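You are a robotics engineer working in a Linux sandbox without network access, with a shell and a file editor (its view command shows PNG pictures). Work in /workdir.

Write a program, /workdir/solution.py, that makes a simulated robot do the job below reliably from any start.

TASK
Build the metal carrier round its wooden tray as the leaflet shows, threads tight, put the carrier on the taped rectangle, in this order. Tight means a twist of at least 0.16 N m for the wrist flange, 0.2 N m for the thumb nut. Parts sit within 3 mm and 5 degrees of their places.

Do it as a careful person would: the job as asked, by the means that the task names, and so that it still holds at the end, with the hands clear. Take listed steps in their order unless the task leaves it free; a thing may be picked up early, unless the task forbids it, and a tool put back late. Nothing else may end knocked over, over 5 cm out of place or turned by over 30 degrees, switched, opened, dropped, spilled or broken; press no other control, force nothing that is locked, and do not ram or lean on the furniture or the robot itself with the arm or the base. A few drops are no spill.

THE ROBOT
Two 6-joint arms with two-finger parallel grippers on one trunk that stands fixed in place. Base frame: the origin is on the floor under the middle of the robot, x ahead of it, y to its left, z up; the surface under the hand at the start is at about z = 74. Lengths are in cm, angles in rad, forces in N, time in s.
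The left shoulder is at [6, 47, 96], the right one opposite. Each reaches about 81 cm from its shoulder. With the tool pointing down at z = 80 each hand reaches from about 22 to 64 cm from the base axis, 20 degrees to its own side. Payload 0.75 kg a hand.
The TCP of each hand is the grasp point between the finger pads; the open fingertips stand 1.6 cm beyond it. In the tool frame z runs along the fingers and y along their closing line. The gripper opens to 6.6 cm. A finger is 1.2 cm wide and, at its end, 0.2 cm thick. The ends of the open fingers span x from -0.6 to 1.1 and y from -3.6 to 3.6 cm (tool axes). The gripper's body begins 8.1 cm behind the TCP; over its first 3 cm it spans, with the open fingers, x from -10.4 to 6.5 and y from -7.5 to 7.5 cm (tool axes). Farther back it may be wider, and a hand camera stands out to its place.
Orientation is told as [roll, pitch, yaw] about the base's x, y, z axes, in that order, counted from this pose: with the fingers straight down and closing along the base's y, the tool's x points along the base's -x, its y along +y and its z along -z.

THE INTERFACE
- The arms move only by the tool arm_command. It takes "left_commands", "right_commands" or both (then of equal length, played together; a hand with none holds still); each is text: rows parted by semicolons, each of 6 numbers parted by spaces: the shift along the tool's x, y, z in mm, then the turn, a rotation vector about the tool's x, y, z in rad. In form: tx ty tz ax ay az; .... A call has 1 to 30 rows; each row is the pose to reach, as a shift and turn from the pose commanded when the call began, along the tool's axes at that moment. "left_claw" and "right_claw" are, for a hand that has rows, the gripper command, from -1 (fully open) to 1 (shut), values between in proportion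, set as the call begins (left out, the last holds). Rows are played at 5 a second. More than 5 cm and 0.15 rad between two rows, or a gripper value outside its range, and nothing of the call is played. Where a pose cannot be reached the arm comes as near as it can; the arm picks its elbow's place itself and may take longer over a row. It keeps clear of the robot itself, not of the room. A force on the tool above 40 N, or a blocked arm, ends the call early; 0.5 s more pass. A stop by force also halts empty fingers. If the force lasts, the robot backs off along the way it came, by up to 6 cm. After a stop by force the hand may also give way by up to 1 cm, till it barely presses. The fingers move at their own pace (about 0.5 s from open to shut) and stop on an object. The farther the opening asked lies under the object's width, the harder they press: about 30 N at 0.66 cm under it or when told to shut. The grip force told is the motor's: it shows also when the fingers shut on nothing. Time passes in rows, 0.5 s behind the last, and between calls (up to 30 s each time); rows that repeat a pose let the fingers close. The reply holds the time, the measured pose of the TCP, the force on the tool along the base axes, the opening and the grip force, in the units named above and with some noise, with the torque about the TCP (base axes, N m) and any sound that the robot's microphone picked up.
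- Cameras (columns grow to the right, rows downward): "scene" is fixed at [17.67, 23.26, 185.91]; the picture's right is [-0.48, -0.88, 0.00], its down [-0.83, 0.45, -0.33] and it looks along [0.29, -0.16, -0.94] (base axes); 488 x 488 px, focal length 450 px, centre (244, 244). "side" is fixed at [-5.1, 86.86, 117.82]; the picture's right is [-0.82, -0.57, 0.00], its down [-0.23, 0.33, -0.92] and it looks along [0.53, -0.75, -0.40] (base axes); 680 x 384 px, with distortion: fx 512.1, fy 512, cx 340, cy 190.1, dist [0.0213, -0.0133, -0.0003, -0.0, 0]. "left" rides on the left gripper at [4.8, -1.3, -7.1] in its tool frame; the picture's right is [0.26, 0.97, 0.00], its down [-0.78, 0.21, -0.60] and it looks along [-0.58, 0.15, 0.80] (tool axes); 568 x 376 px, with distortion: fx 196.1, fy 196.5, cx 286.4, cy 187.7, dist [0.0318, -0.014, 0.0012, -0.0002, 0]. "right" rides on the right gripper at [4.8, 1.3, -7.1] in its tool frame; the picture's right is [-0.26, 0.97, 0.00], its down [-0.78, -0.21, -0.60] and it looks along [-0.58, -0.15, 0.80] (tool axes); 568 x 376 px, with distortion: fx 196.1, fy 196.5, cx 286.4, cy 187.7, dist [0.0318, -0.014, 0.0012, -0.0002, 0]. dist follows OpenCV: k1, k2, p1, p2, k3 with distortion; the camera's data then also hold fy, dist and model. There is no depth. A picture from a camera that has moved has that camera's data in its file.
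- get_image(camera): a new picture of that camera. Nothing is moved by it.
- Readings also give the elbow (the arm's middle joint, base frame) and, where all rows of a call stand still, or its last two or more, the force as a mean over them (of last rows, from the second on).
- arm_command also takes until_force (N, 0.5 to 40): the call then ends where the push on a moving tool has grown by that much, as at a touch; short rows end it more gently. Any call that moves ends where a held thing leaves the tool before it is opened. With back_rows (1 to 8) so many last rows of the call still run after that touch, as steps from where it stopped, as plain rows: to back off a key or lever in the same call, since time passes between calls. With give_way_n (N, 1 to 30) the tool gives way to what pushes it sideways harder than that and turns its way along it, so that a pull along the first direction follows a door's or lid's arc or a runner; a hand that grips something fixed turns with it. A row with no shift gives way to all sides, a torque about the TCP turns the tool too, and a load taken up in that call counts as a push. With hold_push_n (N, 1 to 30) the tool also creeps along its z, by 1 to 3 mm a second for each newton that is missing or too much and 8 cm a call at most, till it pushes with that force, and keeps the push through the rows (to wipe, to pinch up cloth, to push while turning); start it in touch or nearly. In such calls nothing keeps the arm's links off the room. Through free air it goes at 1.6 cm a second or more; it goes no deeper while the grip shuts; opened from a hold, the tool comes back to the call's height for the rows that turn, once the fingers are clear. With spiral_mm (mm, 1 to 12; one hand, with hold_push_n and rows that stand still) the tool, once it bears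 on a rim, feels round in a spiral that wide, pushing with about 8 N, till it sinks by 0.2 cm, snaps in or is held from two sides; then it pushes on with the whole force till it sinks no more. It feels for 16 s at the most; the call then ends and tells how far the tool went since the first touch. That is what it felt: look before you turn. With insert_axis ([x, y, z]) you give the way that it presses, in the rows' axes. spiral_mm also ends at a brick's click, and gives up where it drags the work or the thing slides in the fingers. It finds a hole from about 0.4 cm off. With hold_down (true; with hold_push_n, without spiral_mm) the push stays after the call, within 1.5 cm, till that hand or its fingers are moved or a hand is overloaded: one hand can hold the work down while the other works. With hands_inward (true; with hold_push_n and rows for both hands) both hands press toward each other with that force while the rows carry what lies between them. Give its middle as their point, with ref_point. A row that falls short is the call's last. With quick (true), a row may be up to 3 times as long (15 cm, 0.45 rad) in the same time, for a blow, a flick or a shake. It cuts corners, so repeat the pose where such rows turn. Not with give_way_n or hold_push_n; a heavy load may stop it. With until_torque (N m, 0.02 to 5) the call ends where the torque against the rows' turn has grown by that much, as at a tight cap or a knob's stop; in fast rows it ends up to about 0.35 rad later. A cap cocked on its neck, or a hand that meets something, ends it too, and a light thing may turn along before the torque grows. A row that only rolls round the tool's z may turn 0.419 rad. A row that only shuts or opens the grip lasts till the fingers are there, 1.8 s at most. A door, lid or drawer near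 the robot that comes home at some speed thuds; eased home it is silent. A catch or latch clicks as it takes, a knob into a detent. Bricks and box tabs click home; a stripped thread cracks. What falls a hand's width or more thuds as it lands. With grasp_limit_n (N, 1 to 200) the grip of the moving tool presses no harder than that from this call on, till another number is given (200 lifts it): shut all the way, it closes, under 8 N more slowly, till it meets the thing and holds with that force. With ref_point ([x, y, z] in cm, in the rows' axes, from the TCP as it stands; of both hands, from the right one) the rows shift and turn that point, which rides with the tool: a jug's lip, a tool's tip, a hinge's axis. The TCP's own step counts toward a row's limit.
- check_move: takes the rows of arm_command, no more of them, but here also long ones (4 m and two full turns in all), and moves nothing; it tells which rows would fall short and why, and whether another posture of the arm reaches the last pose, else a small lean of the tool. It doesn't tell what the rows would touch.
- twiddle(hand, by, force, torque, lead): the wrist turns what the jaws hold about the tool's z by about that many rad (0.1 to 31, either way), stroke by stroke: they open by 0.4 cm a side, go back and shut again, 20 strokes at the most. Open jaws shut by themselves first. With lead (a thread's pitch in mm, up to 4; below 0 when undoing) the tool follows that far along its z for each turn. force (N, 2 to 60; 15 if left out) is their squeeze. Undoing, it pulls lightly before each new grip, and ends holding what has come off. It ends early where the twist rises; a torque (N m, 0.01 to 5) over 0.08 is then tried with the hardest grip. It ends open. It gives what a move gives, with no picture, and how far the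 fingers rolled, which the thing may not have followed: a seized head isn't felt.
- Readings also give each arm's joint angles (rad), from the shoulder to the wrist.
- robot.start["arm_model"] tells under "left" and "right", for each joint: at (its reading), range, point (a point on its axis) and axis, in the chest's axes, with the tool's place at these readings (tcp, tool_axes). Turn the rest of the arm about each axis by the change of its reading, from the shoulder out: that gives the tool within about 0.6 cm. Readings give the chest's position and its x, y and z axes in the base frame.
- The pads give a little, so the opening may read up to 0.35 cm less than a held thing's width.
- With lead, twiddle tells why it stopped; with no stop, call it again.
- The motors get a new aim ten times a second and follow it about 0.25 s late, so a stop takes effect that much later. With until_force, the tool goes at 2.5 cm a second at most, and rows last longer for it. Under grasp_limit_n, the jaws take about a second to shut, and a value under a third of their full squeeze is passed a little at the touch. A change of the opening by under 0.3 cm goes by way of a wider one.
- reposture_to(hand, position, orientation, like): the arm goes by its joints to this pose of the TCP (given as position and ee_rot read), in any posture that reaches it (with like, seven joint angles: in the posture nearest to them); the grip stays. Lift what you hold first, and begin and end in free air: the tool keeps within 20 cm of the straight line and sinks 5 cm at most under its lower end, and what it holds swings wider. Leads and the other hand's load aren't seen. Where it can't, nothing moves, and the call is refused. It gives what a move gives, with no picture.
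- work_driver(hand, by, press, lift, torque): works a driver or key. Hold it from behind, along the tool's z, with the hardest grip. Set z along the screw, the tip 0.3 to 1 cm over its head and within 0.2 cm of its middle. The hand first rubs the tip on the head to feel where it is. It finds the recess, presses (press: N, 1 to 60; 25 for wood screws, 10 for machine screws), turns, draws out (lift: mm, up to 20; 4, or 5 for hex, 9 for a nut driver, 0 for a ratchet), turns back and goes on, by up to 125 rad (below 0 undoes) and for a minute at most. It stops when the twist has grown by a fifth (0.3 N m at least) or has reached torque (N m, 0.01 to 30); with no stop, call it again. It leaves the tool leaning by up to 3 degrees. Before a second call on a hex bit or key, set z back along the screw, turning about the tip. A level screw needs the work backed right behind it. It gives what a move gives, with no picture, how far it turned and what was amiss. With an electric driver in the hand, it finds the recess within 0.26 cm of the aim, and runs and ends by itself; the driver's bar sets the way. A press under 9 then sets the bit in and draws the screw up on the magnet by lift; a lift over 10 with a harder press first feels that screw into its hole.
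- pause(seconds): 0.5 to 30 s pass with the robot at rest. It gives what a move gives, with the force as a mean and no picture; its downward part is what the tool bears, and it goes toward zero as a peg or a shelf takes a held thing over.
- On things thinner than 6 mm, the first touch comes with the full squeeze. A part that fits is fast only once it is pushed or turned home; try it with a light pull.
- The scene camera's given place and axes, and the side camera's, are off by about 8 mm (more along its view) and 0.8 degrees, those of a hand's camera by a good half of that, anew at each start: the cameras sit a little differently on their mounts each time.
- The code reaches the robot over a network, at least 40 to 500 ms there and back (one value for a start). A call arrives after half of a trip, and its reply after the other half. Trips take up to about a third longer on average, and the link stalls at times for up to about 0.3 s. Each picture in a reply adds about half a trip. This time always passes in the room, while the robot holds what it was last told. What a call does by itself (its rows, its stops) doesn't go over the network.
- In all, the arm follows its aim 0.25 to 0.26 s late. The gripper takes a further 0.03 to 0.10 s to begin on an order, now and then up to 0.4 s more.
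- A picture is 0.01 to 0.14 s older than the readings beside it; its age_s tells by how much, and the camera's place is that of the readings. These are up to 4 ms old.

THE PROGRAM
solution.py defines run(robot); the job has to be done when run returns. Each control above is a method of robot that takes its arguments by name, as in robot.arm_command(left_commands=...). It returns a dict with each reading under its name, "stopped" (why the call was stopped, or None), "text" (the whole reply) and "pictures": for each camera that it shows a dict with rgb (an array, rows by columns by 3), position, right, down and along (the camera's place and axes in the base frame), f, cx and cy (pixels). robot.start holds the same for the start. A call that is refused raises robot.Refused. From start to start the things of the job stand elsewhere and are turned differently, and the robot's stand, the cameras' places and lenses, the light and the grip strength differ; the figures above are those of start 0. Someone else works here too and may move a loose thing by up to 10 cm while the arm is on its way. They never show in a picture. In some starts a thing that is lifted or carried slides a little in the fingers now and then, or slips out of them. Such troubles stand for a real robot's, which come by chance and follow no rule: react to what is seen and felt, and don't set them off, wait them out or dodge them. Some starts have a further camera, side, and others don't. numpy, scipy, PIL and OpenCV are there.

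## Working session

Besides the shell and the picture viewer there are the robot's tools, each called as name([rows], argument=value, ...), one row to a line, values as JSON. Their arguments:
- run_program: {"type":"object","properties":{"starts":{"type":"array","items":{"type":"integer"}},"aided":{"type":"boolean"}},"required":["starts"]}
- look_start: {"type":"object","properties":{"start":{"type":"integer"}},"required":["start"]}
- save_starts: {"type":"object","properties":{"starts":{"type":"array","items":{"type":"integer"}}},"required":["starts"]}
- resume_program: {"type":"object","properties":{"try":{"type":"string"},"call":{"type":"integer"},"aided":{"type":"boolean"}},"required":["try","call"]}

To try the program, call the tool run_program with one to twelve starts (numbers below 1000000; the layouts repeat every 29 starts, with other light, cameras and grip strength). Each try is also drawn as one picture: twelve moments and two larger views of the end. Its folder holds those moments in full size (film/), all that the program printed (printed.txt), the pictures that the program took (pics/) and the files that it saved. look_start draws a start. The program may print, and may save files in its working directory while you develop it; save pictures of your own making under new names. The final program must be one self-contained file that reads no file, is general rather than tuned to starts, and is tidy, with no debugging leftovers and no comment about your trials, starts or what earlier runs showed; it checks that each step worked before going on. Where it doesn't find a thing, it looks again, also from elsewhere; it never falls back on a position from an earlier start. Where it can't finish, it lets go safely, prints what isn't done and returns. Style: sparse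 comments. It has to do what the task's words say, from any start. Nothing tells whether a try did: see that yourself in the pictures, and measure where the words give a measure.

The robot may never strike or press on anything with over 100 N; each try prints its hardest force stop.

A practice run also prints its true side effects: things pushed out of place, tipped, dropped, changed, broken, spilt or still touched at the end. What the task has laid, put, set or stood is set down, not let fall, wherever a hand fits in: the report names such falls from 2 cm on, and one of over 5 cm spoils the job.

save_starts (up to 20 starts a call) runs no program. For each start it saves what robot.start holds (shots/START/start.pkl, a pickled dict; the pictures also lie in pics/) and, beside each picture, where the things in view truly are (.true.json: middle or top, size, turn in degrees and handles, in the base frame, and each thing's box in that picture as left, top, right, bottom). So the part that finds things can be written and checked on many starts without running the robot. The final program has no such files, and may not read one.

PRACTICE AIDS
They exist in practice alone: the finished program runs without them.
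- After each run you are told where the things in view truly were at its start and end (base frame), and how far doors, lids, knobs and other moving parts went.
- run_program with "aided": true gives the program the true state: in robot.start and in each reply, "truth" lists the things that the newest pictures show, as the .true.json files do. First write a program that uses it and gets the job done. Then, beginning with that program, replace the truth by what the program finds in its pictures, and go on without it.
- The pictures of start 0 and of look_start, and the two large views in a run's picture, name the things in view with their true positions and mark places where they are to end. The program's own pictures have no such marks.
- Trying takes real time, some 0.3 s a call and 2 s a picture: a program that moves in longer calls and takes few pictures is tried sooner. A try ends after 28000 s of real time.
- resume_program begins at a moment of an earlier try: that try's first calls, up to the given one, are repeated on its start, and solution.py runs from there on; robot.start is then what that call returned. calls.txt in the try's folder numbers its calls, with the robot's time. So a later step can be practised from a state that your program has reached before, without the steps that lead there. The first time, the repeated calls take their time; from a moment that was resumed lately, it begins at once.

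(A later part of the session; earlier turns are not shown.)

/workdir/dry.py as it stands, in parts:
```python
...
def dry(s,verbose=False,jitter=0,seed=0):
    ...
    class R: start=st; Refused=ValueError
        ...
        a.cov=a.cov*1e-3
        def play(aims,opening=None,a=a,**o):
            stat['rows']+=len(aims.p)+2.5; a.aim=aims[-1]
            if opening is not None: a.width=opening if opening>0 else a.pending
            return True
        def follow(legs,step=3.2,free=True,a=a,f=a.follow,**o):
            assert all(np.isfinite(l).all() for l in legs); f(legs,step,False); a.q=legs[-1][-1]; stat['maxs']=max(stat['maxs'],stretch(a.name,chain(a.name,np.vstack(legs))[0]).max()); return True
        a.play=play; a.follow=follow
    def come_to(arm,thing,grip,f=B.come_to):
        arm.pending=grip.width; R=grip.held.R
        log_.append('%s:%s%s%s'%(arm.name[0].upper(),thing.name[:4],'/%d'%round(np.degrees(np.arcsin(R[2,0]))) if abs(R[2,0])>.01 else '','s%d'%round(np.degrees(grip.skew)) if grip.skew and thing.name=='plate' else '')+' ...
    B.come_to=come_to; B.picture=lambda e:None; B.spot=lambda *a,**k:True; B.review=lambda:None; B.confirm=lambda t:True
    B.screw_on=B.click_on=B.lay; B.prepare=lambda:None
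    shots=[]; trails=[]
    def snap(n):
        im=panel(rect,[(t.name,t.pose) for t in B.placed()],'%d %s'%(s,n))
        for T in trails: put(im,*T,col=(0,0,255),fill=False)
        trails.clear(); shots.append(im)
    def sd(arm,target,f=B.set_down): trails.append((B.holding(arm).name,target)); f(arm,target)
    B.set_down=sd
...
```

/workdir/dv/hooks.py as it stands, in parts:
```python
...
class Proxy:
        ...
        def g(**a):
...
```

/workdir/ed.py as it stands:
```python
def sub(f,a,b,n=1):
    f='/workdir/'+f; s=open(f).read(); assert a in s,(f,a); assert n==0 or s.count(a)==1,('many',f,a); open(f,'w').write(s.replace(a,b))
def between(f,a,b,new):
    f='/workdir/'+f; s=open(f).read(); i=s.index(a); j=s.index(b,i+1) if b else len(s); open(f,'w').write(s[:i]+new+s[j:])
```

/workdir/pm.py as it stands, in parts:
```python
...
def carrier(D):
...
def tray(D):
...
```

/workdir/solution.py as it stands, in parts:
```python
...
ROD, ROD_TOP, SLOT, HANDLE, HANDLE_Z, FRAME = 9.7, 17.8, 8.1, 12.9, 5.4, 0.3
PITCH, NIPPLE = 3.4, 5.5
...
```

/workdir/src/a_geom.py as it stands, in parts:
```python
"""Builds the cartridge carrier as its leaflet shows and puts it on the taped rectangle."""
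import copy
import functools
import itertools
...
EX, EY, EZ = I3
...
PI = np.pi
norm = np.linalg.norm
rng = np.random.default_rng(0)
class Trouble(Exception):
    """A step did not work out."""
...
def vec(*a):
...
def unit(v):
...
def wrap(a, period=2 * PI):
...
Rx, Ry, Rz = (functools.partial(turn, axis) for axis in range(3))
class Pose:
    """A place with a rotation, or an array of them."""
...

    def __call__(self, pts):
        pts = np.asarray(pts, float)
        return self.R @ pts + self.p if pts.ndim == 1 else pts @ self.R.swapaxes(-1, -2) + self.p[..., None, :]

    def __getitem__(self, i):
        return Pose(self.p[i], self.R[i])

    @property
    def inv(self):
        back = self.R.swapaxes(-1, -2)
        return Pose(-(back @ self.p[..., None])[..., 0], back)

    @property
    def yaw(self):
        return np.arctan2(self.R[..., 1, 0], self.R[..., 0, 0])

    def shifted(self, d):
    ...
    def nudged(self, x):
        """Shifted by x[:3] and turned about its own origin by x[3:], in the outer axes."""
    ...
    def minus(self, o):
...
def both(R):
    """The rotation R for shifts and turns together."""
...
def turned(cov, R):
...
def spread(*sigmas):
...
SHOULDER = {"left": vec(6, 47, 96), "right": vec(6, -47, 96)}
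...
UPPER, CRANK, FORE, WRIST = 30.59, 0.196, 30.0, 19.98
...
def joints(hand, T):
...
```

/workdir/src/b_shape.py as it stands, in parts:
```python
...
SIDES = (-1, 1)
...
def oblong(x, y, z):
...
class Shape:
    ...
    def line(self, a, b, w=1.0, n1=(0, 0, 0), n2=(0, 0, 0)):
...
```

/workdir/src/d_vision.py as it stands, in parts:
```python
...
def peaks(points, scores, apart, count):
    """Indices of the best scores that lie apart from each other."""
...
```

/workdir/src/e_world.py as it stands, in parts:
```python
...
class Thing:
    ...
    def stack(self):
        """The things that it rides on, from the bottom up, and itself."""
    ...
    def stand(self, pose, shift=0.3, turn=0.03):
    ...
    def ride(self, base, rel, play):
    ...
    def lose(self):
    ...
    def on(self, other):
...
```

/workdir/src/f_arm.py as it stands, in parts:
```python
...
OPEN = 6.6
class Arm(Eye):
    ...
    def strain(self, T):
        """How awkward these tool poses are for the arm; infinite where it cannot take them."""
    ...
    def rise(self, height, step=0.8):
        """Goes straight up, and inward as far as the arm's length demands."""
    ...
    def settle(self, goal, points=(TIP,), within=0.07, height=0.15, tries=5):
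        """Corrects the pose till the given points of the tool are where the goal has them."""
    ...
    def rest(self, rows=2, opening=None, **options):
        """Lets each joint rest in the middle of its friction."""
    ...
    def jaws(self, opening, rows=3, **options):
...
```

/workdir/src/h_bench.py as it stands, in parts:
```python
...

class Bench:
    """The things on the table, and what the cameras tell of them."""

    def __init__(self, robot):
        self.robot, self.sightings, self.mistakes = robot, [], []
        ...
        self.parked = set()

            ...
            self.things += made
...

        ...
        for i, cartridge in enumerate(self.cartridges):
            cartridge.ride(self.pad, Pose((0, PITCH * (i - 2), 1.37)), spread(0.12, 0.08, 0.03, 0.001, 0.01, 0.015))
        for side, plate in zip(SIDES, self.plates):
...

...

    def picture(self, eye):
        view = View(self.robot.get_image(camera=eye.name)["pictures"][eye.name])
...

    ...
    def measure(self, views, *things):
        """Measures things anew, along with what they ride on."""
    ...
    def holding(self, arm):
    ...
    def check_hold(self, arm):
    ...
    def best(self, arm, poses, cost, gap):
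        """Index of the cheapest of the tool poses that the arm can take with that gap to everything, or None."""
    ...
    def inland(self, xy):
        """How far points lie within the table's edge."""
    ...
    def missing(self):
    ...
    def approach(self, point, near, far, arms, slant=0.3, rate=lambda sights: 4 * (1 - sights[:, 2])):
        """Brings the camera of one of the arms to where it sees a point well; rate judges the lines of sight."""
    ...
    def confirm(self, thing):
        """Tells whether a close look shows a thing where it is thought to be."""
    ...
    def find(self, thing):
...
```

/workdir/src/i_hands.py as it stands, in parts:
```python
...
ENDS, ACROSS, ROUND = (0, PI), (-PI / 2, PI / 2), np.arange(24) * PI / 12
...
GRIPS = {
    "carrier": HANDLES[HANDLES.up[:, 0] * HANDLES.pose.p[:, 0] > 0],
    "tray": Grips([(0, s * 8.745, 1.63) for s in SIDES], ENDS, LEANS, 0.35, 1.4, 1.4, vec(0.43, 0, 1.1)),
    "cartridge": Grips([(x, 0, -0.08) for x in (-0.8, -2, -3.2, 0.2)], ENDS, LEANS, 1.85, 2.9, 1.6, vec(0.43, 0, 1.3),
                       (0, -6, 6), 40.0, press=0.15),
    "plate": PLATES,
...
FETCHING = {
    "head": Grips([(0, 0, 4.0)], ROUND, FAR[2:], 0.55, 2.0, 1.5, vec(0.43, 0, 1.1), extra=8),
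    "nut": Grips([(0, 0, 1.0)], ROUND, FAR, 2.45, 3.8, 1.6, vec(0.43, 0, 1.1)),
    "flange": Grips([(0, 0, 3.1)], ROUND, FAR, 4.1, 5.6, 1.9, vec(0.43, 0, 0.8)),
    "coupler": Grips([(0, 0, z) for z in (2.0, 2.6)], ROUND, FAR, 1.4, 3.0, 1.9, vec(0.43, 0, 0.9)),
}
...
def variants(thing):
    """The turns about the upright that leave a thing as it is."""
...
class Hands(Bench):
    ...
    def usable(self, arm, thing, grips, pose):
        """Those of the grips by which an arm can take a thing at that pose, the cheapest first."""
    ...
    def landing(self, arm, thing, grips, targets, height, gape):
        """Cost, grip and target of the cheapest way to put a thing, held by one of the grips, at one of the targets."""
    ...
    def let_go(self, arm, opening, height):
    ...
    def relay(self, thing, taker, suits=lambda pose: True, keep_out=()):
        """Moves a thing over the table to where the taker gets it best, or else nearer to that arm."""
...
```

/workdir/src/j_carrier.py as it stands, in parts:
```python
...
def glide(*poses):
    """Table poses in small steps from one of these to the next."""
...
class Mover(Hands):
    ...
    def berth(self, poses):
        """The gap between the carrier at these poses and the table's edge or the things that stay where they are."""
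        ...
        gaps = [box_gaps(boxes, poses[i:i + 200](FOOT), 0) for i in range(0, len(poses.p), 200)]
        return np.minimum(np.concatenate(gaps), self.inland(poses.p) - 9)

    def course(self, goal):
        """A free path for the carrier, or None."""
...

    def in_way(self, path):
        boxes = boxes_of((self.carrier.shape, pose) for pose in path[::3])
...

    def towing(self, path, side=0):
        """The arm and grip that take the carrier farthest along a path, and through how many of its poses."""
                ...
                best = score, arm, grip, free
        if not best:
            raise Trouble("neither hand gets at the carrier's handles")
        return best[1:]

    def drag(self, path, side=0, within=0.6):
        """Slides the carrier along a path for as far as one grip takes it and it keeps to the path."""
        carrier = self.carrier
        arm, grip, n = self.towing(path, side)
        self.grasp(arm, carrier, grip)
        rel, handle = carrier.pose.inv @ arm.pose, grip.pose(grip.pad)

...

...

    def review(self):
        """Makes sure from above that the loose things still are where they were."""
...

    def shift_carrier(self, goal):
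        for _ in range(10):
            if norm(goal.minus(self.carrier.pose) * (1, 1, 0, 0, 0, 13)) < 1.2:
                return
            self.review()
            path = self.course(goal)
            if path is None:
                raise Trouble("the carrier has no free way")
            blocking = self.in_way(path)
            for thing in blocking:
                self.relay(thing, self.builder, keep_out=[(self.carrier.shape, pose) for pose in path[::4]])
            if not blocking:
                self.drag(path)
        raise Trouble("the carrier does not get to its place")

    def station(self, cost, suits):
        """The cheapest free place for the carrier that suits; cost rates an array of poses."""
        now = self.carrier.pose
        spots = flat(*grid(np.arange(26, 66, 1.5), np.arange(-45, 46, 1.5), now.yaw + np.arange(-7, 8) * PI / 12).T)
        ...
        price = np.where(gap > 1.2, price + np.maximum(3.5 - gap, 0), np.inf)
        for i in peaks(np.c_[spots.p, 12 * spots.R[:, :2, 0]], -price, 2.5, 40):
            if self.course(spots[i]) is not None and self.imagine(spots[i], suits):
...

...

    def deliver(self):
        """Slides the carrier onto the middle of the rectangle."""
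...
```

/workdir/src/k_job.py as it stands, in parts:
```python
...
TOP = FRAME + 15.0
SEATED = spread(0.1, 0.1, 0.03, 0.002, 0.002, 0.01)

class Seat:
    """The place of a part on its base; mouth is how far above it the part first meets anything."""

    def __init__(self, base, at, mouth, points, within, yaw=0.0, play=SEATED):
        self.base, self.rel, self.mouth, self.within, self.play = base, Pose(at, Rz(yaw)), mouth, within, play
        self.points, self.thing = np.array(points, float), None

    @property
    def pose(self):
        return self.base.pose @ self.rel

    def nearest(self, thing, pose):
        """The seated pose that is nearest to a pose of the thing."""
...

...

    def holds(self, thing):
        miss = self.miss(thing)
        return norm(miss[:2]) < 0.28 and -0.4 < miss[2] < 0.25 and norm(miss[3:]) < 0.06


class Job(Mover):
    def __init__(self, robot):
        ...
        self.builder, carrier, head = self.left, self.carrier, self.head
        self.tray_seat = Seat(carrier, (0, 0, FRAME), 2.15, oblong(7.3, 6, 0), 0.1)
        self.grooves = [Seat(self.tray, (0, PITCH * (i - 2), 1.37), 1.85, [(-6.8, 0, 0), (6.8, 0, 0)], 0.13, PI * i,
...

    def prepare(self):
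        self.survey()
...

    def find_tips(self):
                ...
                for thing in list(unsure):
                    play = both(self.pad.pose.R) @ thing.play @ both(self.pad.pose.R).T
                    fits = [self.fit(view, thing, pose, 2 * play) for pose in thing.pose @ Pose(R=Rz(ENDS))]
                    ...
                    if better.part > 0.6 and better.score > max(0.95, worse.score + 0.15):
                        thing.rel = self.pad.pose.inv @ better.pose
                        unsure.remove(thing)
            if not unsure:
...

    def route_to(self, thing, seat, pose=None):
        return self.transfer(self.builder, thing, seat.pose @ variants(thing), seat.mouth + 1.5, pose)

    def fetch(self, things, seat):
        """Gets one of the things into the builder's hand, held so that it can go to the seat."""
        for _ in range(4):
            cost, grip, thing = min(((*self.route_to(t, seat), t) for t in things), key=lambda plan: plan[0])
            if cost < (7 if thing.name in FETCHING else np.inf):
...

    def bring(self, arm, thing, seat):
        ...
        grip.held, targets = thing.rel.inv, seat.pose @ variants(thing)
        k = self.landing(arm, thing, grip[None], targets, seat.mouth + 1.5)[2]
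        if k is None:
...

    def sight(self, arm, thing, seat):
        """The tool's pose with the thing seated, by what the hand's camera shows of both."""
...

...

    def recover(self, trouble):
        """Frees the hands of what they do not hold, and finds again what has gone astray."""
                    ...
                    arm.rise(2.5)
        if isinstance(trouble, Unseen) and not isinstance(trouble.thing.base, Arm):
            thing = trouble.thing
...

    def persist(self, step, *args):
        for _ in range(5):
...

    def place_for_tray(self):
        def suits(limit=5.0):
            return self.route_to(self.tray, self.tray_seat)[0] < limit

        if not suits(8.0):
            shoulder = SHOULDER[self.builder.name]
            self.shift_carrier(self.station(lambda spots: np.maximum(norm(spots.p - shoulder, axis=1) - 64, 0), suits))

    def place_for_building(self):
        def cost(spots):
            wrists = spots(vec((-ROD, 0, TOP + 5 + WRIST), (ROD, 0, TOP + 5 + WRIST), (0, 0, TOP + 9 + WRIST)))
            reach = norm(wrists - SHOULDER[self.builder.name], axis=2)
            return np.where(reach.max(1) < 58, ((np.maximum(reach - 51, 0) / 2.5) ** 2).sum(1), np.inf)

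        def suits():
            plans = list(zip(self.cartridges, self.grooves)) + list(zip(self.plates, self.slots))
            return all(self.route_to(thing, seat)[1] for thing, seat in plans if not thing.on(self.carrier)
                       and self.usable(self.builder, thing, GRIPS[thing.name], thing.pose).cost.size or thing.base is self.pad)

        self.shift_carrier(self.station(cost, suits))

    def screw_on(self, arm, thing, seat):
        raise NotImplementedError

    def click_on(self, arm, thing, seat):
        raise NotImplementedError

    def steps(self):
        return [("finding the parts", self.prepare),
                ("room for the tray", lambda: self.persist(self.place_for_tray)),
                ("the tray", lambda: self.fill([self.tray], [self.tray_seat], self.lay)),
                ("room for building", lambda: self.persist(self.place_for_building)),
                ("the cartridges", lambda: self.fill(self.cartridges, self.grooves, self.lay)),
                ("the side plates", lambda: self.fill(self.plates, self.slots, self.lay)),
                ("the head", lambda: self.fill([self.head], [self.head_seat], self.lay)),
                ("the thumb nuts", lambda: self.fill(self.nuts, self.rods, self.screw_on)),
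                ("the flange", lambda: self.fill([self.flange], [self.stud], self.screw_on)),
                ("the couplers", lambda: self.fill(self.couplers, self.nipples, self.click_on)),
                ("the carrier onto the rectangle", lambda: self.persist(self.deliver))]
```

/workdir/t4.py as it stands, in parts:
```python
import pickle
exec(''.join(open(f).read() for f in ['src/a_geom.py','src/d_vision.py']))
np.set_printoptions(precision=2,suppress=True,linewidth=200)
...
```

```bash
cd /workdir && python - <<'EOF'
from ed import *
sub('src/a_geom.py','import copy\n','import contextlib\nimport copy\n')
f='src/j_carrier.py'
sub(f,'self.inland(poses.p) - 9)','self.inland(poses.p) - 10.5)')
between(f,'    def course(','    def in_way','''    def course(self, goal, tries=1):
        """Of so many free paths for the carrier the one with the least in its way, or None."""
        start, paths = self.carrier.pose, []
        need = min(1.5, self.berth(start[None])[0] - 0.2, self.berth(goal[None])[0] - 0.2)
        for wide in np.linspace(0, 9, 30):
            middle = start.nudged(0.5 * goal.minus(start) + wide * rng.normal(size=6) * (1, 1, 0, 0, 0, 0.04))
            path = glide(start, middle, goal)
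            if len(paths) < tries and self.berth(path).min() > need:
                paths.append(path)
        return min(paths, key=lambda path: len(path.p) + 25 * len(self.in_way(path)), default=None)

''')
between(f,'    def shift_carrier','    def station','''    def shift_carrier(self, goal):
        path = None
        for _ in range(12):
            if norm(goal.minus(self.carrier.pose) * (1, 1, 0, 0, 0, 13)) < 1.6:
                return
            self.review()
            path = path or self.course(goal, 12)
            if path is None:
                raise Trouble("the carrier has no free way")
            blocking = self.in_way(path)
            for thing in blocking:
                self.relay(thing, self.builder, keep_out=[(self.carrier.shape, pose) for pose in path[::4]])
            if not blocking:
                self.drag(path)
                path = None
        raise Trouble("the carrier does not get to its place")

''')
between(f,'        for i in peaks(np.c_[spots.p, 12','    def deliver','''        for i in peaks(np.c_[spots.p, 12 * spots.R[:, :2, 0]], -price, 2.5, 60):
            if self.course(spots[i]) is not None:
                with self.supposing():
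                    for thing in self.in_way(spots[i][None]):
                        thing.lose()
                    self.carrier.stand(spots[i])
                    if suits():
                        return spots[i]
        raise Trouble("there is no place to build the carrier")

''')
sub(f,'''        if not best:
            raise Trouble("neither hand gets at the carrier's handles")
        return best[1:]''','''        return best and best[1:]''')
sub(f,'''        arm, grip, n = self.towing(path, side)
''','''        plan = self.towing(path, side) or self.towing(path)
        if not plan:
            raise Trouble("neither hand gets at the carrier's handles")
        arm, grip, n = plan
''')
sub('src/h_bench.py','''    def picture(self, eye):''','''    @contextlib.contextmanager
    def supposing(self, *built):
        """Takes (thing, seat) pairs as built in; this and all that is done to the things is undone afterwards."""
        saved = [(t, dict(vars(t))) for t in self.things]
        for thing, seat in built:
            thing.ride(seat.base, seat.rel, seat.play)
        try:
            yield
        finally:
            for thing, state in saved:
                vars(thing).update(state)

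    def picture(self, eye):''')
f='src/k_job.py'
between(f,'class Seat:','    @property','''class Seat:
    """The place of a part on its base; mouth is how far above it the part first meets anything.

    The part's points have to be brought within so much of their places, and the fingers may open to gape there.
    """

    def __init__(self, base, at, mouth, points, within, gape, yaw=0.0, play=SEATED, watched=False):
        self.base, self.rel, self.mouth, self.within, self.play = base, Pose(at, Rz(yaw)), mouth, within, play
        self.points, self.gape, self.watched, self.thing = np.array(points, float), gape, watched, None

''')
sub(f,'norm(miss[:2]) < 0.28 and -0.4 < miss[2] < 0.25 and norm(miss[3:]) < 0.06','np.abs(miss[:2]).max() < 0.38 and -0.4 < miss[2] < 0.25 and norm(miss[3:]) < 0.06')
between(f,'        self.tray_seat =','    def prepare','''        self.tray_seat = Seat(carrier, (0, 0, FRAME), 2.1, oblong(7.3, 6, 0), 0.1, 1.2, watched=True)
        self.grooves = [Seat(self.tray, (0, PITCH * (i - 2), 1.35), 1.85, [(-6.8, 0, 0), (6.8, 0, 0)], 0.13,
                             2.8 if i % 4 else 2.3, PI * i, IN_GROOVE) for i in range(5)]
        self.slots = [Seat(carrier, (s * SLOT, 0, FRAME), 2.1, [(0, -6, 0), (0, 6, 0)], 0.09, 1.4,
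                           play=spread(0.04, 0.08, 0.03, 0.003, 0.02, 0.005), watched=True) for s in SIDES]
        self.head_seat = Seat(carrier, (0, 0, TOP), ROD_TOP - TOP, [(-ROD, 0, 0), (ROD, 0, 0)], 0.08, 5.2,
                              play=spread(0.05, 0.05, 0.04, 0.01, 0.003, 0.005))
        self.rods = [Seat(head, (s * ROD, 0, 0.68), ROD_TOP - TOP - 0.68, [(0, 0, 0)], 0.08, 3.3) for s in SIDES]
        self.stud = Seat(head, (0, 0, 3.26), 1.34, [(0, 0, 0)], 0.08, 5.6)
        self.nipples = [Seat(head, (s * NIPPLE, 0, 3.16), 1.14, [(0, 0, 0)], 0.08, 3.0) for s in SIDES]
        self.crown = [([head], [self.head_seat]), (self.nuts, self.rods), ([self.flange], [self.stud]),
                      (self.couplers, self.nipples)]

''')
sub('src/h_bench.py','spread(0.12, 0.08, 0.03, 0.001, 0.01, 0.015))','IN_GROOVE)')
sub('src/h_bench.py','class Bench:','IN_GROOVE = spread(0.12, 0.1, 0.03, 0.001, 0.008, 0.018)\n\n\nclass Bench:')
sub(f,'both(self.pad.pose.R) @ thing.play @ both(self.pad.pose.R).T','turned(thing.play, self.pad.pose.R)')
sub(f,'''                        thing.rel = self.pad.pose.inv @ better.pose
''','''                        thing.ride(self.pad, thing.home @ Pose(R=Rz(ENDS[fits.index(better)])), thing.play)
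''')
between(f,'    def route_to','    def fetch','''    def route_to(self, thing, seat, pose=None):
        """Cost and grip of the builder's cheapest way to take a thing straight to a seat."""
        grips = self.usable(self.builder, thing, GRIPS[thing.name], pose or thing.pose)
        grips = grips if thing.period else grips[:1]
        return self.landing(self.builder, thing, grips, seat.pose @ variants(thing), seat.mouth + 1.5, seat.gape)[:2]

''')
sub(f,'targets, seat.mouth + 1.5)[2]','targets, seat.mouth + 1.5, seat.gape)[2]')
between(f,'    def sight(','    def recover','''    def watch(self, arm, thing):
        """Brings the other hand's camera to where it sees a held thing from the side."""
        def rate(sights):
            return 25 * (sights[:, 2] - 0.68) ** 2 + 12 * np.maximum(0.5 - np.abs(sights @ thing.pose.R[:, 0]), 0) * upright

        upright, other = thing in self.plates, self.other(arm)
        other.jaws(OPEN, 2)
        if not self.approach(thing.pose.p + 3 * upright * EZ, 26, 36, [other], 0.6, rate):
            raise Trouble(f"the {other.name} camera cannot be brought to the {thing.name}")

    def sight(self, arm, thing, seat):
        """The tool's pose with the thing seated, by what the cameras show of both."""
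        self.check_hold(arm)
        self.measure([self.picture(eye) for eye in [self.other(arm)] * seat.watched + [arm]], seat.base, thing)
        return seat.nearest(thing, thing.pose) @ thing.rel.inv

    def align(self, arm, thing, seat):
        """Holds a thing just over the mouth of its seat; gives the tool's pose with the thing seated."""
        for _ in range(4):
            goal = self.sight(arm, thing, seat)
            over, points = goal.shifted((seat.mouth + 0.45) * EZ), thing.rel(seat.points)
            miss = over(points) - arm.pose(points)
            if norm(miss[:, :2], axis=1).max() < 0.35 and np.abs(miss[:, 2]).max() < 0.6:
                break
            if norm(miss[:, :2], axis=1).max() > 0.6 or miss[:, 2].max() > 0.3:
                arm.line(over.shifted(0.7 * EZ), 0.8)
            arm.line(over, 0.6)
        for _ in range(3):
            if arm.settle(over, points, seat.within, 0.25, 1):
                break
            arm.line(over.shifted(0.5 * EZ), 0.6)
            arm.line(over, 0.4)
        return goal

    def lower(self, arm, goal, heights):
        """Goes down by stages, feeling round where it is held up; tells whether it got through."""
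        turn = np.linspace(0, 4 * PI, 48)
        round_about = np.c_[np.cos(turn), np.sin(turn), 0 * turn] * np.minimum(0.1 + turn / 50, 4 * PI - turn)[:, None]
        for height in heights:
            aim = goal.shifted(height * EZ)
            arm.line(aim, 0.35, free=False)
            if arm.pose.p[2] > goal.p[2] + max(height, 0) + 0.3:
                arm.follow([joints(arm.name, aim.shifted(round_about))], 0.4, free=False)
                if arm.pose.p[2] > goal.p[2] + max(height, 0) + 0.35:
                    return False
        return True

    def lay(self, arm, thing, seat):
        if seat.watched:
            self.watch(arm, thing)
        for _ in range(5):
            goal = self.align(arm, thing, seat)
            if self.lower(arm, goal, np.linspace(seat.mouth - 0.5, -0.2, 4 if seat.watched else 3)):
                self.sight(arm, thing, seat)
                if seat.holds(thing):
                    return
            arm.rise(goal.p[2] + seat.mouth + 1.0 - arm.pose.p[2], 0.5)
        raise Trouble(f"the {thing.name} does not go into its place")

    def install(self, things, seat, fasten):
        """Takes one of the things to a seat, and sees that it is there."""
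        arm = self.builder
        if not self.holding(arm):
            self.fetch([t for t in things if t.on(self.carrier)] or things, seat)
        thing = self.holding(arm)
        self.bring(arm, thing, seat)
        fasten(arm, thing, seat)
        arm.rest()
        thing.ride(seat.base, seat.base.pose.inv @ thing.pose, 4 * SEATED + seat.play)
        self.let_go(arm, seat.gape, arm.grip.above + 1)
        self.measure([self.picture(eye) for eye in [self.other(arm)] * seat.watched + [arm]], thing)
        if not seat.holds(thing):
            raise Trouble(f"the {thing.name} does not sit right")
        thing.home, thing.play = seat.base.pose.inv @ seat.nearest(thing, thing.pose), seat.play
        seat.thing = thing

''')
between(f,'        if isinstance(trouble, Unseen) and','    def persist','''        if isinstance(trouble, Unseen) and trouble.thing.stack[0].mark and not self.confirm(trouble.thing.stack[0]):
            trouble.thing.stack[0].lose()
        for thing in self.missing():
            self.find(thing)

''')
between(f,'    def place_for_tray','    def screw_on','''    def place_for_tray(self):
        arm, seat = self.builder, self.tray_seat

        def cost(spots):
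            grips = self.usable(arm, self.tray, GRIPS["tray"], self.tray.pose)
            seats = spots[:, None] @ seat.rel @ variants(self.tray)
            return np.min([g.cost + arm.strain(seats @ g.held).min(1) for g in grips] + [np.full(len(spots.p), 99)], 0)

        if self.route_to(self.tray, seat)[0] > 8:
            self.shift_carrier(self.station(cost, lambda: self.route_to(self.tray, seat)[0] < 6))

    def framed(self):
        return self.supposing(*zip(self.plates, self.slots), (self.head, self.head_seat))

    def gather(self):
        """Fetches early the parts that the built carrier would cut off."""
        for things, seats in self.crown:
            for thing in [t for t in things if t.mark]:
                def reached(pose):
                    with self.supposing(*zip(self.plates, self.slots)) if thing is self.head else self.framed():
                        return any(self.usable(arm, thing, kind[thing.name], pose).cost.size
                                   for arm in self.arms for kind in (GRIPS, FETCHING))

                for _ in range(2):
                    if not reached(thing.pose):
                        self.relay(thing, self.builder, reached)

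    def place_for_building(self):
        def cost(spots):
            wrists = spots(vec((-ROD, 0, TOP + 5 + WRIST), (ROD, 0, TOP + 5 + WRIST), (0, 0, TOP + 9 + WRIST)))
            reach = norm(wrists - SHOULDER[self.builder.name], axis=2)
            askew = 2 * np.abs(wrap(spots.yaw - self.tape.pose.yaw, PI))
            return np.where(reach.max(1) < 58, ((np.maximum(reach - 51, 0) / 2.5) ** 2).sum(1) + askew, np.inf)

        def suits():
            if not all(self.route_to(thing, seat)[1] for thing, seat in zip(self.cartridges, self.grooves)):
                return False
            with self.supposing():
                for seat in self.slots:
                    cost, plate = min(((self.route_to(t, seat)[0], t) for t in self.plates if t.on(self.rack)),
                                      key=lambda plan: plan[0])
                    plate.ride(seat.base, seat.rel, seat.play)
                    if cost == np.inf:
                        return False
            with self.framed():
                return self.towing(glide(self.carrier.pose, self.carrier.pose.shifted(8 * unit(self.tape.pose.p - self.carrier.pose.p))))

        self.shift_carrier(self.station(cost, suits))
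        self.gather()

''')
sub('dry.py',"B.picture=lambda e:None; B.spot=lambda *a,**k:True;","B.picture=lambda e:None; B.spot=B.measure=lambda *a,**k:True;")
sub('dry.py',"def play(aims,opening=None,a=a,**o):","a.learn=lambda:None\n        def play(aims,opening=None,a=a,**o):")
sub('dry.py',"'s%d'%round(np.degrees(grip.skew)) if grip.skew and thing.name=='plate' else ''","'s%d'%round(np.degrees(grip.skew))+('e%.0f'%abs(grip.pose(grip.pad)[1])) if grip.skew and thing.name!='carrier' else ''")
EOF
export OMP_NUM_THREADS=1; time python dry.py 2>&1 | sed -E 's/L:cart(\/-?[0-9]+)?\([0-2]\) ?/c/g; s/carr/C/g; s/coup/cp/g; s/flan/fl/g; s/plat/pl/g' | cut -c1-330
```

```text
1 cpu 11 t 646 maxs 57.8 | L:tray/15(0) | L:C/-15(1) | S2(42,21,66) ccccc| L:pl/30(3) L:pl/-30s-18e2(11) | R:head/15(0) L:head/-15(0) | R:nut/-15(0) L:nut(0) R:nut/15(0) L:nut(0) | L:fl/25(0) L:fl(0) | L:cp(0) L:cp/-30(2) L:cp(0) | R:C/15(1) |
0 cpu 11 t 246 maxs 57.4 | L:tray/45(1) | L:nut/-15(0) L:nut/25(1) L:cp/15(0) L:C/15(3) | S2(44,26,91) cccc!the left arm has no free way FAIL the cartridges Trouble('the left arm has no free way')
3 cpu 1 t 224 maxs 52.7 | L:tray/30(1) | L:nut(0) L:nut(0) L:nut(0) L:nut(0) L:nut(0) L:nut(0) L:nut(0) L:nut(0) L:nut(0) L:nut(0) L:nut(0) L:nut(0) !the Cier does not get to its place FAIL room for building Trouble('the Cier does not get to its place')
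2 cpu 5 t 93 maxs 56.8 | L:tray/15(0) | L:nut(0) L:C/-15(1) !the cpler cannot be fetched FAIL room for building Trouble('the cpler cannot be fetched')
4 cpu 6 t 15 maxs 56.5 | L:tray(0) !the left arm has no free way FAIL the tray Trouble('the left arm has no free way')
5 cpu 7 t 34 maxs 56.5 | L:tray/45(1) | !there is no place to build the Cier FAIL room for building Trouble('there is no place to build the Cier')
6 cpu 11 t 675 maxs 58.1 | L:tray/30(2) | L:nut(0) L:cp/-15(0) L:C(1) | S2(35,9,33) ccccc| L:pl/-15(1) L:pl/30(2) | R:head(0) L:head/-30(2) | L:nut(0) R:nut(0) L:nut(2) | L:fl/42(3) L:fl(0) | L:cp/15(0) L:cp(0) R:cp/-30(1) L:cp(2) | R:C/30(3) |
7 cpu 17 t 564 maxs 57.0 | L:tray/30(1) | L:fl/15(0) R:C(1) L:cp/42(3) | S2(40,15,37) ccccc| L:pl(1) L:pl/-15(2) | R:head/-30(2) L:head/-30(1) | L:nut(2) R:nut(0) L:nut(0) | L:fl(0) | L:cp(0) L:cp/25(1) !the left arm has no free way FAIL the cplers Trouble('the left arm has no free way')
9 cpu 2 t 69 maxs 58.4 | L:tray/-45(2) | R:C(1) !the cpler cannot be fetched FAIL room for building Trouble('the cpler cannot be fetched')
8 cpu 16 t 640 maxs 57.3 | L:tray/-30(2) | L:C(1) | S2(36,18,91) ccccc| L:pl(2) L:pls12e2(9) | R:head(0) L:head/-15(0) | L:nut/-30(1) L:nut(0) R:nut(0) L:nut(0) | L:fl(1) | L:cp/-30(1) L:cp(0) R:cp/25(0) L:cp(0) | R:C(1) |
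10 cpu 14 t 661 maxs 58.3 | R:C/30(1) | L:tray/15(0) | L:nut/-30(1) L:cp(0) L:cp/25(1) R:C/30(1) | S2(40,13,47) ccccc| L:pl(1) L:pl/-15(3) | R:head/15(0) L:head/-45(2) | L:nut(0) L:nut(1) | L:fl/42(2) L:fl(0) | L:cp(0) L:cp(0) | R:C/30(2) |
12 cpu 7 t 168 maxs 53.8 | L:tray/-15(0) | L:nut/15(0) R:C(1) | S2(37,17,-100) ccc!the left arm has no free way FAIL the cartridges Trouble('the left arm has no free way')
11 cpu 19 t 675 maxs 58.1 | L:tray/15(1) | L:nut/35(2) R:C/15(1) | S2(35,10,-105) ccccc| L:pl/15(1) L:pl/30(2) | R:head(0) L:head/-30(1) | L:nut(0) R:nut/35(1) L:nut(2) | L:fl/42(2) L:fl(0) | R:cp/35(2) L:cp(1) L:cp/35(2) L:cp(0) | R:C/15(1) |
13 cpu 3 t 38 maxs 56.7 | L:tray/30(1) | !there is no place to build the Cier FAIL room for building Trouble('there is no place to build the Cier')
15 cpu 1 t 0 maxs 0.0 | !there is no place to build the Cier FAIL room for the tray Trouble('there is no place to build the Cier')
14 cpu 13 t 644 maxs 55.7 | L:tray/30(1) | L:C(1) | S2(36,17,-101) ccccc| L:pl(1) L:pl/15(1) | R:head(0) L:head/-15(0) | R:nut(0) L:nut(0) R:nut/25(0) L:nut(0) | L:fl/-15(0) L:fl(0) | L:cp(0) L:cp/25(0) L:cp(0) | R:C/15(1) |
16 cpu 15 t 678 maxs 57.3 | L:tray/30(2) | R:C/15(1) | S2(36,15,-108) ccccc| L:pl(1) L:pl(1) | R:head/15(1) L:head/-30(1) | L:nut/42(2) L:nut(0) R:nut(0) L:nut(0) | L:fl/25(1) L:fl(0) | L:cp/35(1) L:cp(0) R:cp/-30(1) L:cp(0) | R:C/15(1) |
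17 cpu 8 t 91 maxs 56.6 | L:tray(0) | L:nut(0) L:C/-15(2) | S2(42,24,81) c!the left arm has no free way FAIL the cartridges Trouble('the left arm has no free way')
19 cpu 1 t 58 maxs 53.8 | L:fl/-15(0) L:nut/35(1) !the cpler cannot be fetched FAIL room for the tray Trouble('the cpler cannot be fetched')
18 cpu 8 t 633 maxs 57.5 | L:tray/45(2) | L:cp(0) R:C(1) | S2(41,15,43) ccccc| L:pl/-30(2) L:pl/45(4) | R:head/15(0) L:head/30(1) | R:nut(0) L:nut(0) R:nut(0) L:nut(0) | L:fl/42(4) L:fl(0) | L:cp(0) L:cp(0) | R:C(1) |
20 cpu 14 t 684 maxs 57.9 | L:tray/15(0) | L:nut(0) R:C(1) | S2(41,18,-117) ccccc| L:pl/-15(1) L:pl/30(2) | R:head/-45(3) L:head/-15(1) | L:nut(0) R:nut/-15(0) L:nut(0) | L:fl/35(1) L:fl(0) | L:cp/25(0) L:cp(0) L:cp/35(5) L:cp(0) | R:C/15(1) |
21 cpu 14 t 740 maxs 58.0 | L:nut/-30(1) R:C/-15(2) | L:tray/-30(1) | R:C/-15(2) | S2(39,9,-133) ccccc| L:pl/-15(1) L:pl/-30(2) | R:head(0) L:head/45(3) | L:nut(0) R:nut(0) L:nut/-30(1) L:nut(0) | L:fl/42(3) L:fl(0) | L:cp/42(4) L:cp(0) L:cp/35(2) L:cp(0) | R:C/30(2) |
22 cpu 5 t 15 maxs 54.3 | L:tray(0) !the left arm has no free way FAIL the tray Trouble('the left arm has no free way')
24 cpu 13 t 682 maxs 58.0 | L:tray/30(2) | L:nut/15(0) R:C/15(1) | S2(39,13,-133) ccccc| L:pl/-15(1) L:pl/45(4) | R:head/15(1) L:head/-30(1) | L:nut(0) R:nut/-15(0) L:nut(1) | R:fl/42(2) L:fl(1) | L:cp/-30(2) L:cp(0) L:cp/35(2) L:cp(0) | R:C/30(3) |
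23 cpu 15 t 698 maxs 57.1 | L:tray/15(0) | R:C/15(1) | S2(40,15,-119) ccccc| L:pls-18e2(10) L:pl/-15s29e2(15) | R:head(0) L:head/-30(1) | R:nut/15(0) L:nut(0) R:nut/15(0) L:nut(0) | R:fl/-30(1) L:fl(1) | L:cp/-15(0) L:cp(0) R:cp/35(1) L:cp(1) | R:C/15(2) |
26 cpu 1 t 93 maxs 57.4 | L:tray/30(1) | L:cp(0) R:C/15(1) !the nut cannot be fetched FAIL room for building Trouble('the nut cannot be fetched')
25 cpu 4 t 15 maxs 54.0 | L:tray/15(0) !the left arm has no free way FAIL the tray Trouble('the left arm has no free way')
28 cpu 4 t 17 maxs 53.3 | L:tray(0) !the left arm has no free way FAIL the tray Trouble('the left arm has no free way')
27 cpu 14 t 652 maxs 56.0 | L:tray/15(0) | L:C(1) | S2(37,19,-85) ccccc| L:pl(1) L:pl(1) | R:head(0) L:head/15(0) | L:nut(0) R:nut(0) L:nut(0) | R:fl/-30(1) L:fl(0) | L:cp/25(1) L:cp(0) R:cp/42(2) L:cp(0) | R:C(1) |
real	2m18.604s
user	4m20.843s
sys	0m3.996s
```

```bash
cd /workdir && wc -l src/*.py && ls dv runs
```

```text
   173 src/a_geom.py
   129 src/b_shape.py
   227 src/c_parts.py
   215 src/d_vision.py
   147 src/e_world.py
   177 src/f_arm.py
    86 src/g_plan.py
   377 src/h_bench.py
   198 src/i_hands.py
   180 src/j_carrier.py
   284 src/k_job.py
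  2193 total
dv:
e3.py
e4.py
e5.py
hooks.py
log.py

runs:
003_start0
004_start6
005_start28
005_start4
006_start0
006_start28
006_start4
006_start6
007_start12
007_start27
007_start7
007_start8
008_start0
008_start12
008_start14
008_start16
008_start4
008_start8
```

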